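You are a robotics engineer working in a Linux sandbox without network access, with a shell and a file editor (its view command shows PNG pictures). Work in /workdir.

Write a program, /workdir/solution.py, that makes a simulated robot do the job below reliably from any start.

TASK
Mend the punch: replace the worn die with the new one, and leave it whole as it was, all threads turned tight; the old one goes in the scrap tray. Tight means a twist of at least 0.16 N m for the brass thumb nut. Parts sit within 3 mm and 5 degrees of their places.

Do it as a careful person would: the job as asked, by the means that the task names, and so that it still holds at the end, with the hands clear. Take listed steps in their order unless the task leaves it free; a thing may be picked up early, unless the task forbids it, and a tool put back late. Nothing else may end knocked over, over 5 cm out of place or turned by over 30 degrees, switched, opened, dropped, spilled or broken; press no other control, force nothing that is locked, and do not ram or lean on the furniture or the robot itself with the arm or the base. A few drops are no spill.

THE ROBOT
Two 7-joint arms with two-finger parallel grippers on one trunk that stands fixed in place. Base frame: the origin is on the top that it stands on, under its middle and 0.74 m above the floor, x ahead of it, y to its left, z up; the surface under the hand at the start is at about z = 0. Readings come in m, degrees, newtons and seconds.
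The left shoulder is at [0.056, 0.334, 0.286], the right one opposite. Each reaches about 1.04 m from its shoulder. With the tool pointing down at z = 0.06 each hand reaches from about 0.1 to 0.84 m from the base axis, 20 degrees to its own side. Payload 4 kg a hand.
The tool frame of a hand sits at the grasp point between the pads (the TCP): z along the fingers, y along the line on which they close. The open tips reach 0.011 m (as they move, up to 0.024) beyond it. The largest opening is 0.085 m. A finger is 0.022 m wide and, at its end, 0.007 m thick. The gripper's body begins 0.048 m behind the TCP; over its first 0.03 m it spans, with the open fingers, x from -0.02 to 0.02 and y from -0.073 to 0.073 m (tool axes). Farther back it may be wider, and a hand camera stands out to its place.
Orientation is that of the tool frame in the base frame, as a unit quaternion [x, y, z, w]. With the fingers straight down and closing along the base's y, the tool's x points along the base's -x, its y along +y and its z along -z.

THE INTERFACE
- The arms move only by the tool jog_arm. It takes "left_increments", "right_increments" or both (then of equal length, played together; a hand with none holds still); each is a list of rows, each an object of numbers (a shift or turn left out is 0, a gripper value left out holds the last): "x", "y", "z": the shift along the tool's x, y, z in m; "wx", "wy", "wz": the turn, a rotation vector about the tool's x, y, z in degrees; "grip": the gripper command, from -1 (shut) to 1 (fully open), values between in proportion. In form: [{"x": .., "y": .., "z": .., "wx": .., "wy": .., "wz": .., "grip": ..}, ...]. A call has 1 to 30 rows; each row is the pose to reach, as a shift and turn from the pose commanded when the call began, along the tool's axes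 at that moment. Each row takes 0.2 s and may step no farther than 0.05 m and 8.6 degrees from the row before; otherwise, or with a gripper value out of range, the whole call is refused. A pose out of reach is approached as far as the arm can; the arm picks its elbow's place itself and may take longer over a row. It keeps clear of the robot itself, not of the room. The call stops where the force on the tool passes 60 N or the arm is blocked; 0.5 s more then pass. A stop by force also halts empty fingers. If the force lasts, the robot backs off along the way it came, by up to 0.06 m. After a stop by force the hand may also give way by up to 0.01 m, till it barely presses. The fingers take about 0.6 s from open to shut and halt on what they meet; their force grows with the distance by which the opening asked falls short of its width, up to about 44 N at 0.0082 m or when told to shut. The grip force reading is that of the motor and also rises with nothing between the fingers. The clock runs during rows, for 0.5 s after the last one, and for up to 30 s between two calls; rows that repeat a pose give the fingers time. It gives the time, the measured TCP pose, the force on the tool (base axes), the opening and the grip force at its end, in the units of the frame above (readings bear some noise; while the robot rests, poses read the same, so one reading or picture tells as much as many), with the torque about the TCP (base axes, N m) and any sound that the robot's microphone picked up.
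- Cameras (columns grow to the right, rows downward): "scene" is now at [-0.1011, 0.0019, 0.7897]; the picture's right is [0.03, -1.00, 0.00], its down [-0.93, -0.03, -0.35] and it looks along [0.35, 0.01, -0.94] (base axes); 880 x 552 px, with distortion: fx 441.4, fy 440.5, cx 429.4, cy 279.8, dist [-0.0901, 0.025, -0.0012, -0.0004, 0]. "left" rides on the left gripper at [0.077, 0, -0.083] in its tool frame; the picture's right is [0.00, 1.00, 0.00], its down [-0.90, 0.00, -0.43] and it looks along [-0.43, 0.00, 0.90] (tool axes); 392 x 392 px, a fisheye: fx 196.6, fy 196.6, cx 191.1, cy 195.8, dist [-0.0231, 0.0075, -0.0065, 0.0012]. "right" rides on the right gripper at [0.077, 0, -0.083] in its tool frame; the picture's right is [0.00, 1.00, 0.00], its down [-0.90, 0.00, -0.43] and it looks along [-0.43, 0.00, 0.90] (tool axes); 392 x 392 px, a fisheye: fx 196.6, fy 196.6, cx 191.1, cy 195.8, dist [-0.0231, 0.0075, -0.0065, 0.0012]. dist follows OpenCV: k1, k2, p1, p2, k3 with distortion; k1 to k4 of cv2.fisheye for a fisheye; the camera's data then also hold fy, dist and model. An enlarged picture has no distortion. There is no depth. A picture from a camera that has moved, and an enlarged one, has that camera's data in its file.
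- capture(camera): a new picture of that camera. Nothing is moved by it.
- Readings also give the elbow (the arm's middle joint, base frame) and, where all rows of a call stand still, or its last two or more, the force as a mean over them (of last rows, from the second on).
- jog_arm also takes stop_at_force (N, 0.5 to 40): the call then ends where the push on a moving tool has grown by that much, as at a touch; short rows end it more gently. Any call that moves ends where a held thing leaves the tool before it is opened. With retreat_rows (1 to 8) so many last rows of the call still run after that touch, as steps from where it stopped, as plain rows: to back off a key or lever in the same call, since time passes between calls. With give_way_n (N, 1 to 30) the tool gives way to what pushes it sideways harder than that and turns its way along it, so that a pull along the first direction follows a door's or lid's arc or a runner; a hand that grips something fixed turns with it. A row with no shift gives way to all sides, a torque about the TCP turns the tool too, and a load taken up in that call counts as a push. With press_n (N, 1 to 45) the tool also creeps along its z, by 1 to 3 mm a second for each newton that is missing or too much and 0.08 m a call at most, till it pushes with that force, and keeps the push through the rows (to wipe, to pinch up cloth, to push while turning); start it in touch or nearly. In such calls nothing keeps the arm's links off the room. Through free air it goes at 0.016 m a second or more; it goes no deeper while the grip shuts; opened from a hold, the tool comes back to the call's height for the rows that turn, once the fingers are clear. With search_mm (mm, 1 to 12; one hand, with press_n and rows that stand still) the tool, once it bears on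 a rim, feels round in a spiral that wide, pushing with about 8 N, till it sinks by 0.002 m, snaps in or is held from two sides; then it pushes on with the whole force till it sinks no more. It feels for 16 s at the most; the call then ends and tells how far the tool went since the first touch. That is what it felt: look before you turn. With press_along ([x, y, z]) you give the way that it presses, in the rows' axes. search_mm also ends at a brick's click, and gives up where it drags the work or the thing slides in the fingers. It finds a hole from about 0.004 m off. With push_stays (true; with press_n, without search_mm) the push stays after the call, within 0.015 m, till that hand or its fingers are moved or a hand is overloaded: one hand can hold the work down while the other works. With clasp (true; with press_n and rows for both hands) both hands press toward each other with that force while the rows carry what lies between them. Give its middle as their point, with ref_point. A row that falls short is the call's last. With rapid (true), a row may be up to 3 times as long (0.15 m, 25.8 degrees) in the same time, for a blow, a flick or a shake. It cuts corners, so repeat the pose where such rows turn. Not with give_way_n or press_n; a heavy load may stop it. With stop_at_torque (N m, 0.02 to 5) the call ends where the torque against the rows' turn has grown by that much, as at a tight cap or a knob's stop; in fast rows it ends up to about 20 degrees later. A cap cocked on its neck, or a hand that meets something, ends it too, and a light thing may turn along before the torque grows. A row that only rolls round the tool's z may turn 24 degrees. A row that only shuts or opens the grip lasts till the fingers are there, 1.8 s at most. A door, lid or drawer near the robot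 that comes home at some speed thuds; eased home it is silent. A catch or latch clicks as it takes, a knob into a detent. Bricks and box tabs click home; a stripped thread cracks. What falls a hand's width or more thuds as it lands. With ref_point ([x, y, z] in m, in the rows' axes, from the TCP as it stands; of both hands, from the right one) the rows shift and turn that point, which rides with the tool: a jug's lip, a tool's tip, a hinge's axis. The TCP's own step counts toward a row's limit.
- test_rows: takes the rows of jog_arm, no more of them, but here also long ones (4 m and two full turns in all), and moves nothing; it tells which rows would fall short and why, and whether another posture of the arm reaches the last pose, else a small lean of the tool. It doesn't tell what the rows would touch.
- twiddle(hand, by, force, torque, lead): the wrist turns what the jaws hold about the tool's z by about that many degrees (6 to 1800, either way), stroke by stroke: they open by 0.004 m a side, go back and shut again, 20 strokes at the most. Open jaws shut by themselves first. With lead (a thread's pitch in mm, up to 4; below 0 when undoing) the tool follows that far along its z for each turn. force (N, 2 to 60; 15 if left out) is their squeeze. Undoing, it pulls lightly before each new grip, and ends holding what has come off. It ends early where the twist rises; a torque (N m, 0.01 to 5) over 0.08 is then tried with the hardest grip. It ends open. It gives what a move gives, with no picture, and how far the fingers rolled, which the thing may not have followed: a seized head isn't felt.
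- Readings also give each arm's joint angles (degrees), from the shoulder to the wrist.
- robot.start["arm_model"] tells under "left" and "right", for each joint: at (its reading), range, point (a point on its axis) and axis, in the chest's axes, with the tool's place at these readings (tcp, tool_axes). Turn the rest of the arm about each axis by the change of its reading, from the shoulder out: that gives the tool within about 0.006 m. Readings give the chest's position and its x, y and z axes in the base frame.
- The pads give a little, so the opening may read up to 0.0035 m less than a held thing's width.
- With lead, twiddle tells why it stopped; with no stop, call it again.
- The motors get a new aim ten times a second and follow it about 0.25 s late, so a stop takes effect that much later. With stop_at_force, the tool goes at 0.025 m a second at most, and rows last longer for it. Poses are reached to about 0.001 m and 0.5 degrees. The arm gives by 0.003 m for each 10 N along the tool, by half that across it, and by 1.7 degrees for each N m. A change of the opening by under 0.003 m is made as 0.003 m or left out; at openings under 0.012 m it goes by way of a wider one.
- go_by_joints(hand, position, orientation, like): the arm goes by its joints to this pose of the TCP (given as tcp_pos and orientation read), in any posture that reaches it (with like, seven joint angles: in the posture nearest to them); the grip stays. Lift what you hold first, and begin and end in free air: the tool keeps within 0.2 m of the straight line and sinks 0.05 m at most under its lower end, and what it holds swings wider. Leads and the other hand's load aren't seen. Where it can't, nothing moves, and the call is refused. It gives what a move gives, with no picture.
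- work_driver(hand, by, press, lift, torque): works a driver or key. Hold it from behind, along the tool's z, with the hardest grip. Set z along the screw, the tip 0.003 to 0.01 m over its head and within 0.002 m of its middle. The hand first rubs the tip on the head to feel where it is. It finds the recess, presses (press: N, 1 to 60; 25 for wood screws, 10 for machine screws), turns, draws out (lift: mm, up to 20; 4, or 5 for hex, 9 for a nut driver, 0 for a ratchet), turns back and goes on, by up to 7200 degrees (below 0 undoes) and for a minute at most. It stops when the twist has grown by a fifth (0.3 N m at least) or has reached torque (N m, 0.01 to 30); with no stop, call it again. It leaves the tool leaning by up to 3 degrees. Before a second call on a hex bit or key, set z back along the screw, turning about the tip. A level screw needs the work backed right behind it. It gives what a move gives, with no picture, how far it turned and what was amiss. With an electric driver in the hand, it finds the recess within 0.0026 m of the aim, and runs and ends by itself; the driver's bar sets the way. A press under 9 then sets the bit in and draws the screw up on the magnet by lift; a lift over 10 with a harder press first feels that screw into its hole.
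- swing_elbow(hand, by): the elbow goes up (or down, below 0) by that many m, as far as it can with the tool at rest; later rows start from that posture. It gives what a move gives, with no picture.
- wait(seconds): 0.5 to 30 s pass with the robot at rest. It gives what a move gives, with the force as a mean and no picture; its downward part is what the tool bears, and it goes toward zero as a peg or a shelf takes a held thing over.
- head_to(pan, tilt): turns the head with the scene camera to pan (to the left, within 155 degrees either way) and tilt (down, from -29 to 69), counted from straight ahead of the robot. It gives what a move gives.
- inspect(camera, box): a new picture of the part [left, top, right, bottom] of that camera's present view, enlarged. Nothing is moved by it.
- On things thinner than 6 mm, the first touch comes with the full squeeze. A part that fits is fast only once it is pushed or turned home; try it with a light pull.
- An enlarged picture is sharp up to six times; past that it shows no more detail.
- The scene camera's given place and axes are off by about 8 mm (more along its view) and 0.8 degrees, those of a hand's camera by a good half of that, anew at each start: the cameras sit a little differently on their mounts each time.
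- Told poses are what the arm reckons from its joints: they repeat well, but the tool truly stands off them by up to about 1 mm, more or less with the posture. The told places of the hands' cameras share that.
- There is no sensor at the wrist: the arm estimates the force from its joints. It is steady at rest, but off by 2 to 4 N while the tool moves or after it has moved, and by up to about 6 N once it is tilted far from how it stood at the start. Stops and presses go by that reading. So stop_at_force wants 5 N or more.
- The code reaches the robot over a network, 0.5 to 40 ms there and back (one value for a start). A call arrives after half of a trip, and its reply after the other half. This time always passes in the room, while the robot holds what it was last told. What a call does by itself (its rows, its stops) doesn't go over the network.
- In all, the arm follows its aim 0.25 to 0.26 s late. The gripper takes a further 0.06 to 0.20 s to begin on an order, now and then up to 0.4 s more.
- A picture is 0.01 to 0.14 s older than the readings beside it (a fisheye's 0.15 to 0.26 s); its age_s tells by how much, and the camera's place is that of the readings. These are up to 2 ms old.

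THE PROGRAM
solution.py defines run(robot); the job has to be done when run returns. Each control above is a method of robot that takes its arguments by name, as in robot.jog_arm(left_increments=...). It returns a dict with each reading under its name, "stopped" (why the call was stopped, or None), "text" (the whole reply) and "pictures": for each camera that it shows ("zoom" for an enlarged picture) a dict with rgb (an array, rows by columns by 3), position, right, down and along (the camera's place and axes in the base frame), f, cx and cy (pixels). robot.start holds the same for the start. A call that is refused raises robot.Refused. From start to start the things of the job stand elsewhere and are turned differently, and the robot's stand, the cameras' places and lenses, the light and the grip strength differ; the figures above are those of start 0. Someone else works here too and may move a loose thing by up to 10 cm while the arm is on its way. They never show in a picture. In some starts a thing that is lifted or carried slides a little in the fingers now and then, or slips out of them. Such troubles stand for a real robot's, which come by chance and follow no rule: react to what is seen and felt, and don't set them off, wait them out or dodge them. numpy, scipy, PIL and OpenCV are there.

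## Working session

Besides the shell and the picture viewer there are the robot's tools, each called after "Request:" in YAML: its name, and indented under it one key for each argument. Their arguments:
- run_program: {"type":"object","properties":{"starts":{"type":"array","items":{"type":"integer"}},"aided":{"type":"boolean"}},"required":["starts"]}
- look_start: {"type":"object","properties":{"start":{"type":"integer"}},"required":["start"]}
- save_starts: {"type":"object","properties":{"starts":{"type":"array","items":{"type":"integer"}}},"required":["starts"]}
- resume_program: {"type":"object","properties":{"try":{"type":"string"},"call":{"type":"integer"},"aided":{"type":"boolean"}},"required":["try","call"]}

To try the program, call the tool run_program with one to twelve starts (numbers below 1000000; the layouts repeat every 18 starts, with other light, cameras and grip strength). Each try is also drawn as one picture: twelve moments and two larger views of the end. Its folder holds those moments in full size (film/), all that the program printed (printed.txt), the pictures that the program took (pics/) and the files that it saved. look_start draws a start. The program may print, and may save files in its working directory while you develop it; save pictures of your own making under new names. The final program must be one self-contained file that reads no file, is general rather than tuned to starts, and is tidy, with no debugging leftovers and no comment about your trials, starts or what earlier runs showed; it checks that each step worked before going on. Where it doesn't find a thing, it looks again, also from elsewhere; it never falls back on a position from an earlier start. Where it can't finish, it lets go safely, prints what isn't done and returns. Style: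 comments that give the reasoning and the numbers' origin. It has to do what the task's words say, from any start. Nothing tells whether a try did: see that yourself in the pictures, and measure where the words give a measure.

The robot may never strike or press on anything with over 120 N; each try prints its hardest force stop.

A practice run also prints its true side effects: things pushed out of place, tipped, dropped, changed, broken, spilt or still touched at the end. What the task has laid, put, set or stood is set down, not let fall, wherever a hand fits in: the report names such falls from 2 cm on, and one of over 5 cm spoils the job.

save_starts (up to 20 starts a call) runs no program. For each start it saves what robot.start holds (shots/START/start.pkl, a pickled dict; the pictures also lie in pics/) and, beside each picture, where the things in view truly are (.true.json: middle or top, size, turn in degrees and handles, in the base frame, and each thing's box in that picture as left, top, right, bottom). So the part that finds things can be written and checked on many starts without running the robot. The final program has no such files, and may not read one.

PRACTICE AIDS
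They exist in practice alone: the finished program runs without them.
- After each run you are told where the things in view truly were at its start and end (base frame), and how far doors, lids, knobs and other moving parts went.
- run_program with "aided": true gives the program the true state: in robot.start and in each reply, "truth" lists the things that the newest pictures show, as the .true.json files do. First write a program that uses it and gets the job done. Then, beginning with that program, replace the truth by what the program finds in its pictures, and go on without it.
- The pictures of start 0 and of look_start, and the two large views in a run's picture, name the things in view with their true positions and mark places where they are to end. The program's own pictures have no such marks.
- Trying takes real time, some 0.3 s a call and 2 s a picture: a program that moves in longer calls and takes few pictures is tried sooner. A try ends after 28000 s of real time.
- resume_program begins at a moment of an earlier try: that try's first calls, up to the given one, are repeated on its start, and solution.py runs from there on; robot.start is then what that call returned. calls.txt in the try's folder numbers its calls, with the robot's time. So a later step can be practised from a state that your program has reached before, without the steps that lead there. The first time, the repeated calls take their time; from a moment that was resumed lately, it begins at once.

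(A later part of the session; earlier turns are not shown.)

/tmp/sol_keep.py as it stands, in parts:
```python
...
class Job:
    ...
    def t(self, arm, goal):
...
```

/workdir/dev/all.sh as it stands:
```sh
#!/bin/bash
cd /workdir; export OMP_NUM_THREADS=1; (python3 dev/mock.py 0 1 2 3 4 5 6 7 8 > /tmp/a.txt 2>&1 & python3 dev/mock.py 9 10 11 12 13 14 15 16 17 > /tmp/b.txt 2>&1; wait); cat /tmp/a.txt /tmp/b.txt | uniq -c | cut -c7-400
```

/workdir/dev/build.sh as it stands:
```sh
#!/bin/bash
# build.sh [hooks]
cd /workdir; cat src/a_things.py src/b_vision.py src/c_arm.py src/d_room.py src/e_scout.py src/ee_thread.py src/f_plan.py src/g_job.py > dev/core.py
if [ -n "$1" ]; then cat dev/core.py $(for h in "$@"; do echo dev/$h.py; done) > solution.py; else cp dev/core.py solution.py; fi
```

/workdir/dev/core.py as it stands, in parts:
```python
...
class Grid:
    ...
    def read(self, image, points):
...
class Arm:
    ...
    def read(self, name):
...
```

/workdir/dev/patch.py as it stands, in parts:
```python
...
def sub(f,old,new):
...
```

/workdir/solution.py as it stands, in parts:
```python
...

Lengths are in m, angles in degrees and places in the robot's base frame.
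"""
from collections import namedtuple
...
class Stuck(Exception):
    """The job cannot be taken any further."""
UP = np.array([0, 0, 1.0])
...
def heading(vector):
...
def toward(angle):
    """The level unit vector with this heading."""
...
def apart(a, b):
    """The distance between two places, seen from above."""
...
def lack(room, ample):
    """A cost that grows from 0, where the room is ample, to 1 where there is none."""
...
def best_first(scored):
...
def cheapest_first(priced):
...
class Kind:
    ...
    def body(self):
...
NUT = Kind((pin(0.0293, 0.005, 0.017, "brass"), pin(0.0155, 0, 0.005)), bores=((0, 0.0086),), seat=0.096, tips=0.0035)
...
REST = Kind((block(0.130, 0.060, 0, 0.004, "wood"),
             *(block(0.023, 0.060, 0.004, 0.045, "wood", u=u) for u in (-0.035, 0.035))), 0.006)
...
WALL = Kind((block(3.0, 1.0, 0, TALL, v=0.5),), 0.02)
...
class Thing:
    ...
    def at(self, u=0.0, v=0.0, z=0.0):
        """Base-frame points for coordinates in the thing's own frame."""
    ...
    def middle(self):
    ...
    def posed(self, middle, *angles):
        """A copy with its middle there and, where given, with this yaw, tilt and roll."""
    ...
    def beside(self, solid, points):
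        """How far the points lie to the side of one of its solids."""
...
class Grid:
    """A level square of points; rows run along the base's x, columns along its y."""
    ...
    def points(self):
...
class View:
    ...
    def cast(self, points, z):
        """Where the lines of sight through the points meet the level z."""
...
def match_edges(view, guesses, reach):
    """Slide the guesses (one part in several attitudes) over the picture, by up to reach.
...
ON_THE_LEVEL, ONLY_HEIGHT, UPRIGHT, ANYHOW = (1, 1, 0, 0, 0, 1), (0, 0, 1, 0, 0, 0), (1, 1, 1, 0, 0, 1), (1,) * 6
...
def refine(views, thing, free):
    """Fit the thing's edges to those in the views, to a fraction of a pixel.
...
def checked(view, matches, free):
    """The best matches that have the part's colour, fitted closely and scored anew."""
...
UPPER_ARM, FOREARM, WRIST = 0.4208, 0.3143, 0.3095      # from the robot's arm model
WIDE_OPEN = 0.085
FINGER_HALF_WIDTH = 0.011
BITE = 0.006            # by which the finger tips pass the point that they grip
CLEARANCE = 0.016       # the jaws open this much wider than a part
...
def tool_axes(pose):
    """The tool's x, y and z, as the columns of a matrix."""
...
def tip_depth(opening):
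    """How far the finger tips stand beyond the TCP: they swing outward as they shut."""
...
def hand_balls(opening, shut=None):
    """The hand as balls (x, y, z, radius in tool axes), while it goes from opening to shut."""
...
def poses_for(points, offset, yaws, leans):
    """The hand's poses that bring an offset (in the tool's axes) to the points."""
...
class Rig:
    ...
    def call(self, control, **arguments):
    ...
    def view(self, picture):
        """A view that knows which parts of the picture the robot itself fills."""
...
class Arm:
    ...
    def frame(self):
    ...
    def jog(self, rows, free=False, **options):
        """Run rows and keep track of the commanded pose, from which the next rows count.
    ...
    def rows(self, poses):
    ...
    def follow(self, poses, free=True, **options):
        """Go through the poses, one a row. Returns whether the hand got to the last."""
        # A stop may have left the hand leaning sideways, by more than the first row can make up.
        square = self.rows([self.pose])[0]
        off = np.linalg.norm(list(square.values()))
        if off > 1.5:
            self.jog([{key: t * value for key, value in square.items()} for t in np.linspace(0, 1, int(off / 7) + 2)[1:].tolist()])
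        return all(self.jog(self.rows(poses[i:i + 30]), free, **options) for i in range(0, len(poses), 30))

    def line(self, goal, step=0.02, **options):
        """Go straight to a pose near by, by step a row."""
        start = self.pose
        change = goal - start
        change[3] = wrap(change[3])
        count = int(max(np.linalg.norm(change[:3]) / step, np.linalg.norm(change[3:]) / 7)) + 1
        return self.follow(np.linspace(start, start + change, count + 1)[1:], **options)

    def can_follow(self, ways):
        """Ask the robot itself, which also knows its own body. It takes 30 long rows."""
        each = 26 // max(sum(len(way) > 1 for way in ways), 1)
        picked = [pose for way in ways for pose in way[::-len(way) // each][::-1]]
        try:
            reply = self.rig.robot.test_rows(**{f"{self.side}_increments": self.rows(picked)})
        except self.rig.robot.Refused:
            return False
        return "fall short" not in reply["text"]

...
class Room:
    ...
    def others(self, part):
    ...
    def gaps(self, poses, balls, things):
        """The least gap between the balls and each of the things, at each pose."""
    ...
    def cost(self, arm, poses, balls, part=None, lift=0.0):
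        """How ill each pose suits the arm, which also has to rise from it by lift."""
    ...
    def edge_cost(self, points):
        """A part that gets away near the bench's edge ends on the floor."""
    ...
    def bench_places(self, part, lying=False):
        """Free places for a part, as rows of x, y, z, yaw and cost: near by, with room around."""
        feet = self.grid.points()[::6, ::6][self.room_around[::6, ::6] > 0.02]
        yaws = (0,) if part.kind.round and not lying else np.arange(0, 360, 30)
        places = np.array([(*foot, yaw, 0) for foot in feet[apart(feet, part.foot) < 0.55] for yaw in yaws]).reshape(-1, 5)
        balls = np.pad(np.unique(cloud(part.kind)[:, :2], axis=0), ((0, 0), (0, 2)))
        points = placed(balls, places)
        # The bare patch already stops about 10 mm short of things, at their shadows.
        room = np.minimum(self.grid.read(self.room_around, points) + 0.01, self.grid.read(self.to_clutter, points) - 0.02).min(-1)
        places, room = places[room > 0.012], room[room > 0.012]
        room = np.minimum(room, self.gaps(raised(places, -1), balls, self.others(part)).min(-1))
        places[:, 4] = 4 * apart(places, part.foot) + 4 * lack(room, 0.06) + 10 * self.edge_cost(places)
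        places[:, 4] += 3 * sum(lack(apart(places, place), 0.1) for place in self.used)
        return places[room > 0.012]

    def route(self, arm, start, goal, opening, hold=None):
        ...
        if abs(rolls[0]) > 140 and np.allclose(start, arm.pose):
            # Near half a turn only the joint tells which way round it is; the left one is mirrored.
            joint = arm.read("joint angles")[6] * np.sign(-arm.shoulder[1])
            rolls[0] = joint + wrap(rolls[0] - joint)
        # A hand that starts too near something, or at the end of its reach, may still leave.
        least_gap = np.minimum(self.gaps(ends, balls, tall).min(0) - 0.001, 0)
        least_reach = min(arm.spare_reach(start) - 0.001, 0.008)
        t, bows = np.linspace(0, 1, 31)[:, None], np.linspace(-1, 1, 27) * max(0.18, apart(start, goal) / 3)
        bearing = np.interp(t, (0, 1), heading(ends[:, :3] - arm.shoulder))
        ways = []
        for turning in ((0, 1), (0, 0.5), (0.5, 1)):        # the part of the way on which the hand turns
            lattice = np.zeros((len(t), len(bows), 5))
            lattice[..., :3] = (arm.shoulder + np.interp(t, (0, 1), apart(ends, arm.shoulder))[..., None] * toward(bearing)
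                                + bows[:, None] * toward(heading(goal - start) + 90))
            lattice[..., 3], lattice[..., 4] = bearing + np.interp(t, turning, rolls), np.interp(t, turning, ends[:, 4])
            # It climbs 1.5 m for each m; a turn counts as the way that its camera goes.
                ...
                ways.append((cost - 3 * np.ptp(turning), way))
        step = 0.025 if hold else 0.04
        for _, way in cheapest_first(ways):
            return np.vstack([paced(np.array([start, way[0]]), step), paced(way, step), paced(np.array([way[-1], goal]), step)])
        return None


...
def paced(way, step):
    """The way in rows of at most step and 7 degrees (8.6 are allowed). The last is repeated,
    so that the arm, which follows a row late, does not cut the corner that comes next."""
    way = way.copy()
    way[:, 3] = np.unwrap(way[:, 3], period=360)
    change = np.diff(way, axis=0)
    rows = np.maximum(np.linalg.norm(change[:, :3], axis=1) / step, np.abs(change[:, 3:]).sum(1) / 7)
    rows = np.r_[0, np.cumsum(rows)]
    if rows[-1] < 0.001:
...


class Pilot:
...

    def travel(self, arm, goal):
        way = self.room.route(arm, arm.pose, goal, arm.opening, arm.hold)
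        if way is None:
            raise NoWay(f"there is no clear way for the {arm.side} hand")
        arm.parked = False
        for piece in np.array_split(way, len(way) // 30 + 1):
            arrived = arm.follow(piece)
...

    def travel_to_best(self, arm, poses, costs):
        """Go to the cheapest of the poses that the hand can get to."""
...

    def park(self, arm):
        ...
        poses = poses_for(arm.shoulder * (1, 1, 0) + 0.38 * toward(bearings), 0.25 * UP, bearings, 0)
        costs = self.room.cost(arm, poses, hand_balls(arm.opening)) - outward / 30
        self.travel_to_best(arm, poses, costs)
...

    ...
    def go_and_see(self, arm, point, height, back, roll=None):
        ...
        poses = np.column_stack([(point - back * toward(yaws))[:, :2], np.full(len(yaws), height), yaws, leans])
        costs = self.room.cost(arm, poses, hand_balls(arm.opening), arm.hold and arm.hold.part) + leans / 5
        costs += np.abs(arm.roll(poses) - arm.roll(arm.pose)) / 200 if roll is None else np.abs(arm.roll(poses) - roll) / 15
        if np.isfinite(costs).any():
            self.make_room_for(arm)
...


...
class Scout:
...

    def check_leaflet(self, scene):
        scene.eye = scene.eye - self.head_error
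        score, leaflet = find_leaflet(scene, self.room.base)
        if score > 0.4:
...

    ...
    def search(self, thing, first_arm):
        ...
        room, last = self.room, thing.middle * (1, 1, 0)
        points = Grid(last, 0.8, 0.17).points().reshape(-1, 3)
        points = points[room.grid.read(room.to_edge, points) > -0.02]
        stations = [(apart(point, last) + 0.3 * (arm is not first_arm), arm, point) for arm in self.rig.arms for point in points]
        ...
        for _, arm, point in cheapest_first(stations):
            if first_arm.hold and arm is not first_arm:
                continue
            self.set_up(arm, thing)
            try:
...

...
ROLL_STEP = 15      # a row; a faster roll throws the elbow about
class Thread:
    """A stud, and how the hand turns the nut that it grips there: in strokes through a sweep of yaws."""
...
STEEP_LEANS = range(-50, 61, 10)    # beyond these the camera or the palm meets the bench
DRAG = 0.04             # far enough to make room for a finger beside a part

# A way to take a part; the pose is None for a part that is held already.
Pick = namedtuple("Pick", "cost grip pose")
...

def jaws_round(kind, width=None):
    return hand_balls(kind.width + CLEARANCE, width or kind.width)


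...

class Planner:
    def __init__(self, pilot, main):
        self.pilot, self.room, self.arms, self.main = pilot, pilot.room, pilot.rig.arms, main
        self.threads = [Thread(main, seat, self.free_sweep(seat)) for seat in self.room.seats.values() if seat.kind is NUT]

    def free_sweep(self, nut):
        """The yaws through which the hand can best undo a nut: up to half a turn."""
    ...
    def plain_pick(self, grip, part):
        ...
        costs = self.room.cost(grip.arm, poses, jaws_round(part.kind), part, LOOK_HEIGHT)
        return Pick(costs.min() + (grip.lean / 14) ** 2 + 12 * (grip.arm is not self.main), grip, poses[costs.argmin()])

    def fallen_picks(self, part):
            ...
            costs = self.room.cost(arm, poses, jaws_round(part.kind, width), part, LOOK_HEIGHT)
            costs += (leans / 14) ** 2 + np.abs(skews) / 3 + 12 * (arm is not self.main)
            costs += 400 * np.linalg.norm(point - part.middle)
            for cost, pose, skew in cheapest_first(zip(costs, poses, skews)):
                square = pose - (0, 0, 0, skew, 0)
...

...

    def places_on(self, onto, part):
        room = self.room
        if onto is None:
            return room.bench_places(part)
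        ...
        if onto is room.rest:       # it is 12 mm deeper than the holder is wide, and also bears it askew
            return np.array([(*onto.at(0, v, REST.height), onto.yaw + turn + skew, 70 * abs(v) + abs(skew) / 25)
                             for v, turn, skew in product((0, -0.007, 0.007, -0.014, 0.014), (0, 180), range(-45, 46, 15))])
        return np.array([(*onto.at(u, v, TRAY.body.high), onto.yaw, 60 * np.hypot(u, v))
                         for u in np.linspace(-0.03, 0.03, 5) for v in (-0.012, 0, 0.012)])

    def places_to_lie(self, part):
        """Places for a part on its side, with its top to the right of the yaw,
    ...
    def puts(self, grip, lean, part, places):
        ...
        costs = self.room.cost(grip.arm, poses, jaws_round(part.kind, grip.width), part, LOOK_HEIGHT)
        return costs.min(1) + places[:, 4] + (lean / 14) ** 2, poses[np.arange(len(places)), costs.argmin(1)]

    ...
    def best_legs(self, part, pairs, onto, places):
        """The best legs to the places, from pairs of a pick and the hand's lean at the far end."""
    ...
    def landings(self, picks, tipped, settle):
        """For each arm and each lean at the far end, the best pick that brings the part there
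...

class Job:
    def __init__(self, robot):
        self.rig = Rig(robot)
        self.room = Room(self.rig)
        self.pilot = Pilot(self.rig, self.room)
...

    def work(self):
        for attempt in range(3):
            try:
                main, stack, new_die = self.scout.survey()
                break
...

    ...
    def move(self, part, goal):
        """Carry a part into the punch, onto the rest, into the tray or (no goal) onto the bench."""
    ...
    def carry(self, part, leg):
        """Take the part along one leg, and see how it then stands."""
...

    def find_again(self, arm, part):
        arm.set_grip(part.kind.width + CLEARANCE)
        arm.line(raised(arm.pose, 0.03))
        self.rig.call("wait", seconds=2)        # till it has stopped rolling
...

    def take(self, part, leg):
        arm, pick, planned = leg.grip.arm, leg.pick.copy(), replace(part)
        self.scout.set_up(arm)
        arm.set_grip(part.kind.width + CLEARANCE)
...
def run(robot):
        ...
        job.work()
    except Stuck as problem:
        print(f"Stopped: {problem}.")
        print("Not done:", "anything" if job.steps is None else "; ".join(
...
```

```bash
cd /workdir && awk 'length>120{print FILENAME":"FNR": "length": "$0}' src/*.py | sed 's#src/##' | cut -c1-220; python3 - <<'E'
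import ast,re
src=open('/workdir/dev/core.py').read(); t=ast.parse(src)
names=[n.name for n in ast.walk(t) if isinstance(n,(ast.FunctionDef,ast.ClassDef))]
names+=[x.id for n in t.body if isinstance(n,ast.Assign) for tt in n.targets for x in ast.walk(tt) if isinstance(x,ast.Name)]
names+=[(a.asname or a.name) for n in t.body if isinstance(n,(ast.Import,ast.ImportFrom)) for a in n.names]
print('unused',[n for n in set(names) if len(re.findall(r'\b'+n+r'\b',src))<2])
for f in ast.walk(t):
    if isinstance(f,ast.FunctionDef):
        st={x.id for x in ast.walk(f) if isinstance(x,ast.Name) and isinstance(x.ctx,ast.Store)}|{a.arg for a in f.args.args}
        ld={x.id for x in ast.walk(f) if isinstance(x,ast.Name) and isinstance(x.ctx,ast.Load)}
        if st-ld-{'_','self'}: print(f.name,st-ld-{'_','self'})
print(len(src.splitlines()))
E
```

```text
a_things.py:105: 127:     return (solid.u, solid.v, 0) + np.array([(1, 1, 0), (-1, 1, 0), (-1, -1, 0), (1, -1, 0)]) * (solid.half_u, solid.half_v, 0)
b_vision.py:234: 122:     return [(score[row, column], guesses[choice[row, column]].posed(large.point(row + small.count, column + small.count)))
b_vision.py:273: 138:             angles = Rotation.from_matrix(Rotation.from_rotvec(change[3:] / lever).as_matrix() @ thing.axes).as_euler("ZYX", degrees=True)
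b_vision.py:299: 126:     return checked(view, match_edges(view, [part.posed(part.middle, part.yaw + turn) for turn in turns], reach), ON_THE_LEVEL)
b_vision.py:337: 130:     return best_first(refine([view], part.posed(part.middle - slide * UP), free) for slide in (0, -0.004, 0.004, 0.008, 0.012))[0]
c_arm.py:273: 131:             self.jog([{key: t * value for key, value in square.items()} for t in np.linspace(0, 1, int(off / 7) + 2)[1:].tolist()])
d_room.py:46: 123:         known = np.any([thing.beside(thing.kind.body, points) < 0.1 for thing in self.things if thing.kind is not WALL], 0)
d_room.py:111: 123:         places = np.array([(*foot, yaw, 0) for foot in feet[apart(feet, part.foot) < 0.55] for yaw in yaws]).reshape(-1, 5)
d_room.py:115: 130:         room = np.minimum(self.grid.read(self.room_around, points) + 0.01, self.grid.read(self.to_clutter, points) - 0.02).min(-1)
d_room.py:142: 123:             lattice[..., :3] = (arm.shoulder + np.interp(t, (0, 1), apart(ends, arm.shoulder))[..., None] * toward(bearing)
d_room.py:160: 128:             return np.vstack([paced(np.array([start, way[0]]), step), paced(way, step), paced(np.array([way[-1], goal]), step)])
d_room.py:239: 124:             self.travel_to_best(arm, poses, self.room.cost(arm, poses, hand_balls(arm.opening), arm.hold and arm.hold.part))
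d_room.py:254: 124:         costs += np.abs(arm.roll(poses) - arm.roll(arm.pose)) / 200 if roll is None else np.abs(arm.roll(poses) - roll) / 15
e_scout.py:102: 130:         for over, back, roll in ((0.17, 0.06, -40), (0.055, 0.03, -120), (0.055, 0.03, 0), (0.055, 0.03, 120), (0.17, 0.03, 120)):
e_scout.py:149: 123:                 same_colour = solid.colour == body.colour or (part.kind.round and "red" not in (solid.colour, body.colour))
e_scout.py:151: 129:                 same_place = apart(view.cast(seen.middle, middle[2]), middle) < 0.011 and abs(seen.middle[2] - middle[2]) < 0.035
e_scout.py:161: 129:         stations = [(apart(point, last) + 0.3 * (arm is not first_arm), arm, point) for arm in self.rig.arms for point in points]
e_scout.py:191: 122:         middles = np.array([tile + z * UP for tile, top in zip(tiles, tops) for z in np.arange(0.012, top + 0.022, 0.02)])
e_scout.py:212: 125:             middles = np.array([view.cast(guess.middle, z) for z in guess.middle[2] + np.array([-0.014, 0, 0.014]) if z > 0])
f_plan.py:27: 125:         found = [(middle + shift * up, line, kind.width) for line in round_about for shift in (-0.009, -0.005, 0.005, 0.009)]
f_plan.py:31: 127:         found = [(middle + u * along + shift * up, across, kind.width) for u in (-0.028, 0, 0.028) for shift in (0.001, 0.006)]
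f_plan.py:41: 123:         self.threads = [Thread(main, seat, self.free_sweep(seat)) for seat in self.room.seats.values() if seat.kind is NUT]
f_plan.py:48: 126:         spans = [slice(first, first + count) for first in range(360 // ROLL_STEP) for count in range(5, 180 // ROLL_STEP + 2)]
f_plan.py:96: 124:                              for v, turn, skew in product((0, -0.007, 0.007, -0.014, 0.014), (0, 180), range(-45, 46, 15))])
f_plan.py:106: 130:         poses = np.array([poses_for(ends, tip_depth(0) * UP, places[:, 3] + turn, lean) for turn, lean in ((-90, -35), (90, 55))])
f_plan.py:194: 130:             yield from self.best_legs(part, self.landings(picks, tipped, 10 if kind.round else 3), None, self.places_to_lie(part))
f_plan.py:228: 124:         poses[:, :3] += FINGER_HALF_WIDTH * np.sign(leans)[:, None] * tool_axes(poses)[..., 0]      # the tips' lower corner
f_plan.py:235: 125:             cost = 60 * lack(room.gaps(track, girth, room.others(part)), 0.03).sum(1).mean() + 30 * room.edge_cost(track[-1])
unused []
work {'attempt'}
2062
```

```bash
cd /workdir && export OMP_NUM_THREADS=1 && rm -rf /tmp/src_v5 && cp -r src /tmp/src_v5 && python3 - <<'E'
import sys; sys.path.insert(0,'dev')
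from patch import *
A,B,C,D,E,T,F,G='a_things b_vision c_arm d_room e_scout ee_thread f_plan g_job'.split()
sub(A,'''Lengths are in m, angles in degrees and places in the robot's base frame.
''','''From the top down the file has: the things' shapes; finding them in a picture; the arms;
the room and the ways through it; the scout, who takes the cameras about; turning nuts;
the planner, who chooses grips and places; and the job, which checks each carry and tries
again where a part has been moved, has slipped out or does not go home.

Lengths are in m, angles in degrees and places in the robot's base frame. Costs only rank
choices: one unit is as bad as carrying 0.25 m farther or leaning the hand by 14 degrees,
ten or more mark a last resort, and what cannot be done costs infinitely much.
''')
sub(A,'''    return (solid.u, solid.v, 0) + np.array([(1, 1, 0), (-1, 1, 0), (-1, -1, 0), (1, -1, 0)]) * (solid.half_u, solid.half_v, 0)
''','''    square = np.array([(1, 1, 0), (-1, 1, 0), (-1, -1, 0), (1, -1, 0)])
    return (solid.u, solid.v, 0) + square * (solid.half_u, solid.half_v, 0)
''')
sub(B,'''    return [(score[row, column], guesses[choice[row, column]].posed(large.point(row + small.count, column + small.count)))
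            for row, column in sorted(peaks, key=lambda cell: -score[tuple(cell)])[:8]]
''','''    return [(value, guesses[choice[tuple(cell)]].posed(large.point(*(cell + small.count))))
            for value, cell in best_first((score[tuple(cell)], cell) for cell in peaks)[:8]]
''')
sub(B,'''            angles = Rotation.from_matrix(Rotation.from_rotvec(change[3:] / lever).as_matrix() @ thing.axes).as_euler("ZYX", degrees=True)
''','''            turned = Rotation.from_rotvec(change[3:] / lever) * Rotation.from_matrix(thing.axes)
            angles = turned.as_euler("ZYX", degrees=True)
''')
sub(B,'''    return checked(view, match_edges(view, [part.posed(part.middle, part.yaw + turn) for turn in turns], reach), ON_THE_LEVEL)
''','''    guesses = [part.posed(part.middle, part.yaw + turn) for turn in turns]
    return checked(view, match_edges(view, guesses, reach), ON_THE_LEVEL)
''')
sub(B,'''    return best_first(refine([view], part.posed(part.middle - slide * UP), free) for slide in (0, -0.004, 0.004, 0.008, 0.012))[0]
''','''    guesses = [part.posed(part.middle - slide * UP) for slide in (0, -0.004, 0.004, 0.008, 0.012)]
    return best_first(refine([view], guess, free) for guess in guesses)[0]
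''')
sub(C,'''            self.jog([{key: t * value for key, value in square.items()} for t in np.linspace(0, 1, int(off / 7) + 2)[1:].tolist()])
''','''            shares = np.linspace(0, 1, int(off / ROW_TURN) + 2)[1:].tolist()
            self.jog([{key: share * value for key, value in square.items()} for share in shares])
''')
sub(C,'''np.linalg.norm(change[3:]) / 7)) + 1''','''np.linalg.norm(change[3:]) / ROW_TURN)) + 1''')
sub(C,'''        return all(self.jog(self.rows(poses[i:i + 30]), free, **options) for i in range(0, len(poses), 30))
''','''        return all(self.jog(self.rows(poses[i:i + ROWS]), free, **options) for i in range(0, len(poses), ROWS))
''')
sub(C,'''        """Ask the robot itself, which also knows its own body. It takes 30 long rows."""
        each = 26 // max(''','''        """Ask the robot itself, which also knows its own body. The rows are shared out among the ways."""
        each = (ROWS - 4) // max(''')
sub(C,'''WIDE_OPEN = 0.085
FINGER_HALF_WIDTH = 0.011
''','''WIDE_OPEN, FINGER_HALF_WIDTH = 0.085, 0.011             # from the gripper's description
ROWS = 30               # the most that a call takes
ROW_TURN = 7            # degrees a row; 8.6 are allowed
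''')
sub(D,'''    """The way in rows of at most step and 7 degrees (8.6 are allowed). The last is repeated,
    so that the arm, which follows a row late, does not cut the corner that comes next."""''','''    """The way in rows of at most step. The last is repeated, so that the arm,
    which follows a row late, does not cut the corner that comes next."""''')
sub(D,"np.abs(change[:, 3:]).sum(1) / 7)","np.abs(change[:, 3:]).sum(1) / ROW_TURN)")
sub(D,"len(way) // 30 + 1","len(way) // ROWS + 1")
sub(D,'''        known = np.any([thing.beside(thing.kind.body, points) < 0.1 for thing in self.things if thing.kind is not WALL], 0)
''','''        known = np.any([thing.beside(thing.kind.body, points) < 0.1 for thing in self.others(self.wall)], 0)
''')
sub(D,'''        feet = self.grid.points()[::6, ::6][self.room_around[::6, ::6] > 0.02]
''','''        feet = self.grid.points()[::6, ::6][self.room_around[::6, ::6] > 0.02]
        feet = feet[apart(feet, part.foot) < 0.55]
''')
sub(D,"for foot in feet[apart(feet, part.foot) < 0.55] for yaw","for foot in feet for yaw")
sub(D,'''        room = np.minimum(self.grid.read(self.room_around, points) + 0.01, self.grid.read(self.to_clutter, points) - 0.02).min(-1)
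''','''        room = self.grid.read(np.minimum(self.room_around + 0.01, self.to_clutter - 0.02), points).min(-1)
''')
sub(D,'''        bearing = np.interp(t, (0, 1), heading(ends[:, :3] - arm.shoulder))
''','''        bearing = np.interp(t, (0, 1), heading(ends[:, :3] - arm.shoulder))
        arc = arm.shoulder + np.interp(t, (0, 1), apart(ends, arm.shoulder))[..., None] * toward(bearing)
''')
sub(D,'''            lattice[..., :3] = (arm.shoulder + np.interp(t, (0, 1), apart(ends, arm.shoulder))[..., None] * toward(bearing)
                                + bows[:, None] * toward(heading(goal - start) + 90))
''','''            lattice[..., :3] = arc + bows[:, None] * toward(heading(goal - start) + 90)
''')
sub(D,'''        step = 0.025 if hold else 0.04
        for _, way in cheapest_first(ways):
            return np.vstack([paced(np.array([start, way[0]]), step), paced(way, step), paced(np.array([way[-1], goal]), step)])
        return None
''','''        ways = cheapest_first(ways)
        if not ways:
            return None
        way, step = ways[0][1], 0.025 if hold else 0.04     # with a part, at half the speed allowed
        return np.vstack([paced(stretch, step) for stretch in ([start, way[0]], way, [way[-1], goal])])
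''')
sub(D,"    way = way.copy()\n    way[:, 3]","    way = np.array(way)\n    way[:, 3]")
sub(D,'''    def travel_to_best(self, arm, poses, costs):''','''    def costs(self, arm, poses):
        """The poses' costs for the hand as it is now."""
        return self.room.cost(arm, poses, hand_balls(arm.opening), arm.hold and arm.hold.part)

    def travel_to_best(self, arm, poses, costs):''')
sub(D,"costs = self.room.cost(arm, poses, hand_balls(arm.opening)) - outward / 30","costs = self.costs(arm, poses) - outward / 30")
sub(D,"self.travel_to_best(arm, poses, self.room.cost(arm, poses, hand_balls(arm.opening), arm.hold and arm.hold.part))","self.travel_to_best(arm, poses, self.costs(arm, poses))")
sub(D,'''        costs = self.room.cost(arm, poses, hand_balls(arm.opening), arm.hold and arm.hold.part) + leans / 5
        costs += np.abs(arm.roll(poses) - arm.roll(arm.pose)) / 200 if roll is None else np.abs(arm.roll(poses) - roll) / 15
''','''        # A roll that is asked for counts for much; else the hand would rather stay as it is.
        roll, leeway = (arm.roll(arm.pose), 200) if roll is None else (roll, 15)
        costs = self.costs(arm, poses) + leans / 5 + np.abs(arm.roll(poses) - roll) / leeway
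''')
sub(E,'''        for over, back, roll in ((0.17, 0.06, -40), (0.055, 0.03, -120), (0.055, 0.03, 0), (0.055, 0.03, 120), (0.17, 0.03, 120)):
''','''        # One look from afar finds the marks, three from near by tell the camera's shift, and a last one its tilt.
        near = [(0.055, 0.03, roll) for roll in (-120, 0, 120)]
        for over, back, roll in ((0.17, 0.06, -40), *near, (0.17, 0.03, 120)):
''')
sub(E,'''                same_colour = solid.colour == body.colour or (part.kind.round and "red" not in (solid.colour, body.colour))
                # One view tells the line of sight well, but the height only roughly.
                same_place = apart(view.cast(seen.middle, middle[2]), middle) < 0.011 and abs(seen.middle[2] - middle[2]) < 0.035
                if same_size and same_colour and same_place:
''','''                colours = {solid.colour, body.colour}
                same_colour = len(colours) == 1 or (part.kind.round and "red" not in colours)
                # One view tells the line of sight well, but the height only roughly.
                in_line = apart(view.cast(seen.middle, middle[2]), middle) < 0.011
                if same_size and same_colour and in_line and abs(seen.middle[2] - middle[2]) < 0.035:
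''')
sub(E,'''        points = Grid(last, 0.8, 0.17).points().reshape(-1, 3)
''','''        points = Grid(last, 0.8, 0.17).points().reshape(-1, 3)      # an overview takes in 0.3 m, so they overlap
''')
sub(E,'''        stations = [(apart(point, last) + 0.3 * (arm is not first_arm), arm, point) for arm in self.rig.arms for point in points]
''','''        stations = [(apart(point, last) + 0.3 * (arm is not first_arm), arm, point)
                    for arm, point in product([first_arm] if first_arm.hold else self.rig.arms, points)]
''')
sub(E,'''            if first_arm.hold and arm is not first_arm:
                continue
''','')
sub(E,'''        middles = np.array([tile + z * UP for tile, top in zip(tiles, tops) for z in np.arange(0.012, top + 0.022, 0.02)])
''','''        middles = np.array([tile + z * UP for tile, top in zip(tiles, tops)
                            for z in np.arange(0.012, top + 0.022, 0.02)])
''')
sub(E,'''            middles = np.array([view.cast(guess.middle, z) for z in guess.middle[2] + np.array([-0.014, 0, 0.014]) if z > 0])
''','''            heights = guess.middle[2] + np.array([-0.014, 0, 0.014])
            middles = np.array([view.cast(guess.middle, z) for z in heights[heights > 0]])
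''')
sub(F,'''        found = [(middle + shift * up, line, kind.width) for line in round_about for shift in (-0.009, -0.005, 0.005, 0.009)]
''','''        found = [(middle + shift * up, line, kind.width)
                 for line, shift in product(round_about, (-0.009, -0.005, 0.005, 0.009))]
''')
sub(F,'''        found = [(middle + u * along + shift * up, across, kind.width) for u in (-0.028, 0, 0.028) for shift in (0.001, 0.006)]
''','''        found = [(middle + u * along + shift * up, across, kind.width)
                 for u, shift in product((-0.028, 0, 0.028), (0.001, 0.006))]
''')
sub(F,'''        self.threads = [Thread(main, seat, self.free_sweep(seat)) for seat in self.room.seats.values() if seat.kind is NUT]
''','''        nuts = [seat for seat in self.room.seats.values() if seat.kind is NUT]
        self.threads = [Thread(main, nut, self.free_sweep(nut)) for nut in nuts]
''')
sub(F,'''        spans = [slice(first, first + count) for first in range(360 // ROLL_STEP) for count in range(5, 180 // ROLL_STEP + 2)]
        for _, sweep in cheapest_first((costs[span].mean() - len(yaws[span]) / 2, yaws[span]) for span in spans):
            return sweep
        raise Stuck(f"there is no room to turn the {nut.name}")
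''','''        spans = [slice(first, first + count)
                 for first, count in product(range(360 // ROLL_STEP), range(5, 180 // ROLL_STEP + 2))]
        sweeps = cheapest_first((costs[span].mean() - len(yaws[span]) / 2, yaws[span]) for span in spans)
        if not sweeps:
            raise Stuck(f"there is no room to turn the {nut.name}")
        return sweeps[0][1]
''')
sub(F,'''            return np.array([(*onto.at(0, v, REST.height), onto.yaw + turn + skew, 70 * abs(v) + abs(skew) / 25)
                             for v, turn, skew in product((0, -0.007, 0.007, -0.014, 0.014), (0, 180), range(-45, 46, 15))])
''','''            choices = product((0, -0.007, 0.007, -0.014, 0.014), (0, 180), range(-45, 46, 15))
            return np.array([(*onto.at(0, v, REST.height), onto.yaw + turn + skew, 70 * abs(v) + abs(skew) / 25)
                             for v, turn, skew in choices])
''')
sub(F,'''        poses = np.array([poses_for(ends, tip_depth(0) * UP, places[:, 3] + turn, lean) for turn, lean in ((-90, -35), (90, 55))])
''','''        poses = np.array([poses_for(ends, tip_depth(0) * UP, places[:, 3] + turn, lean)
                          for turn, lean in ((-90, -35), (90, 55))])
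''')
sub(F,'''            yield from self.best_legs(part, self.landings(picks, tipped, 10 if kind.round else 3), None, self.places_to_lie(part))
''','''            lying = self.landings(picks, tipped, 10 if kind.round else 3)
            yield from self.best_legs(part, lying, None, self.places_to_lie(part))
''')
sub(F,'''        poses[:, :3] += FINGER_HALF_WIDTH * np.sign(leans)[:, None] * tool_axes(poses)[..., 0]      # the tips' lower corner
''','''        # Leaning, the tips touch with their lower corner.
        poses[:, :3] += FINGER_HALF_WIDTH * np.sign(leans)[:, None] * tool_axes(poses)[..., 0]
''')
sub(F,'''            cost = 60 * lack(room.gaps(track, girth, room.others(part)), 0.03).sum(1).mean() + 30 * room.edge_cost(track[-1])
''','''            cost = 60 * lack(room.gaps(track, girth, room.others(part)), 0.03).sum(1).mean()
            cost += 30 * room.edge_cost(track[-1])
''')
# named costs
sub(F,'''DRAG = 0.04             # far enough to make room for a finger beside a part
''','''DRAG = 0.04         # far enough to make room for a finger beside a part
OTHER_ARM = 12      # the cost of fetching it, and of measuring its camera
''')
sub(F,'''def jaws_round(kind, width=None):
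''','''def lean_cost(lean):
    return (lean / 14) ** 2


def jaws_round(kind, width=None):
    """The hand as balls, while it closes on such a part."""
''')
sub(F,'''        return Pick(costs.min() + (grip.lean / 14) ** 2 + 12 * (grip.arm is not self.main), grip, poses[costs.argmin()])
''','''        costs += lean_cost(grip.lean) + OTHER_ARM * (grip.arm is not self.main)
        return Pick(costs.min(), grip, poses[costs.argmin()])
''')
sub(F,'''            costs += (leans / 14) ** 2 + np.abs(skews) / 3 + 12 * (arm is not self.main)
            costs += 400 * np.linalg.norm(point - part.middle)
''','''            costs += lean_cost(leans) + np.abs(skews) / 3 + OTHER_ARM * (arm is not self.main)
            costs += 400 * np.linalg.norm(point - part.middle)      # held off its middle, it may swing
''')
sub(F,"places[:, 4] + (lean / 14) ** 2,","places[:, 4] + lean_cost(lean),")
sub(F,'''class Planner:
''','''class Planner:
    """Chooses the arm, the grip and the place for each carry."""

''')
sub(F,'''    def places_on(self, onto, part):
''','''    def places_on(self, onto, part):
        """Where the part may stand on a thing (None: the bench), as rows of x, y, z, yaw and cost."""
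''')
sub(G,'''class Job:
''','''class Job:
    """Moves the parts one by one, and checks each move."""

''')
sub(G,'''        for attempt in range(3):
            try:
                main''','''        for _ in range(3):
            try:
                main''')
sub(G,'''    def find_again(self, arm, part):
''','''    def find_again(self, arm, part):
        """Look for a part that has slipped out, or that someone has moved."""
''')
sub(G,'''    def take(self, part, leg):
''','''    def take(self, part, leg):
        """See that the part is still there, grip it, undo it if it is a nut, and lift it clear."""
''')
sub(G,'''    except Stuck as problem:
        print(f"Stopped''','''    except Exception as problem:        # whatever it is, no part may be left hanging in the hand
        print(f"Stopped''')
sub(E,'''    def check_leaflet(self, scene):
''','''    def check_leaflet(self, scene):
        """Place the leaflet anew from a view of the head, with that camera's error taken out."""
''')
sub(D,'''    def travel(self, arm, goal):
''','''    def travel(self, arm, goal):
        """Go to a pose by a clear way, checking the hold and the elbow after each call."""
''')
E
dev/build.sh; awk 'length>120{print FILENAME":"FNR": "length": "$0}' src/*.py | cut -c1-200; grep -n -i "start [0-9]\|trial\|practice\|debug\|TODO\|earlier\|layout " solution.py; cp /tmp/a.txt /tmp/a0.txt; cp /tmp/b.txt /tmp/b0.txt; dev/all.sh > /tmp/all.txt; diff <(cat /tmp/a0.txt /tmp/b0.txt | sed 's/cpu.*//') <(cat /tmp/a.txt /tmp/b.txt | sed 's/cpu.*//') && echo same
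```

```text
1350:        layout = [mark.top - middle for mark in marks]
19c19
< 16  nut r0(0.09,0.13)  nut r0(-0.15,0.06)  hol r17(-0.27,0.08)  spr r0(0.20,0.18)  spr r0(-0.00,0.11)  str r0(0.29,0.23)  die r0(0.29,0.06) | sim 751 calls 363 pics 48 
---
> 16  nut r0(0.09,0.13)  nut r0(-0.15,0.06)  hol r17(-0.27,0.08)  spr r0(0.20,0.18)  spr r0(-0.00,0.11)  str r0(0.29,0.23)  die r0(0.29,0.06) | sim 752 calls 363 pics 48 
```

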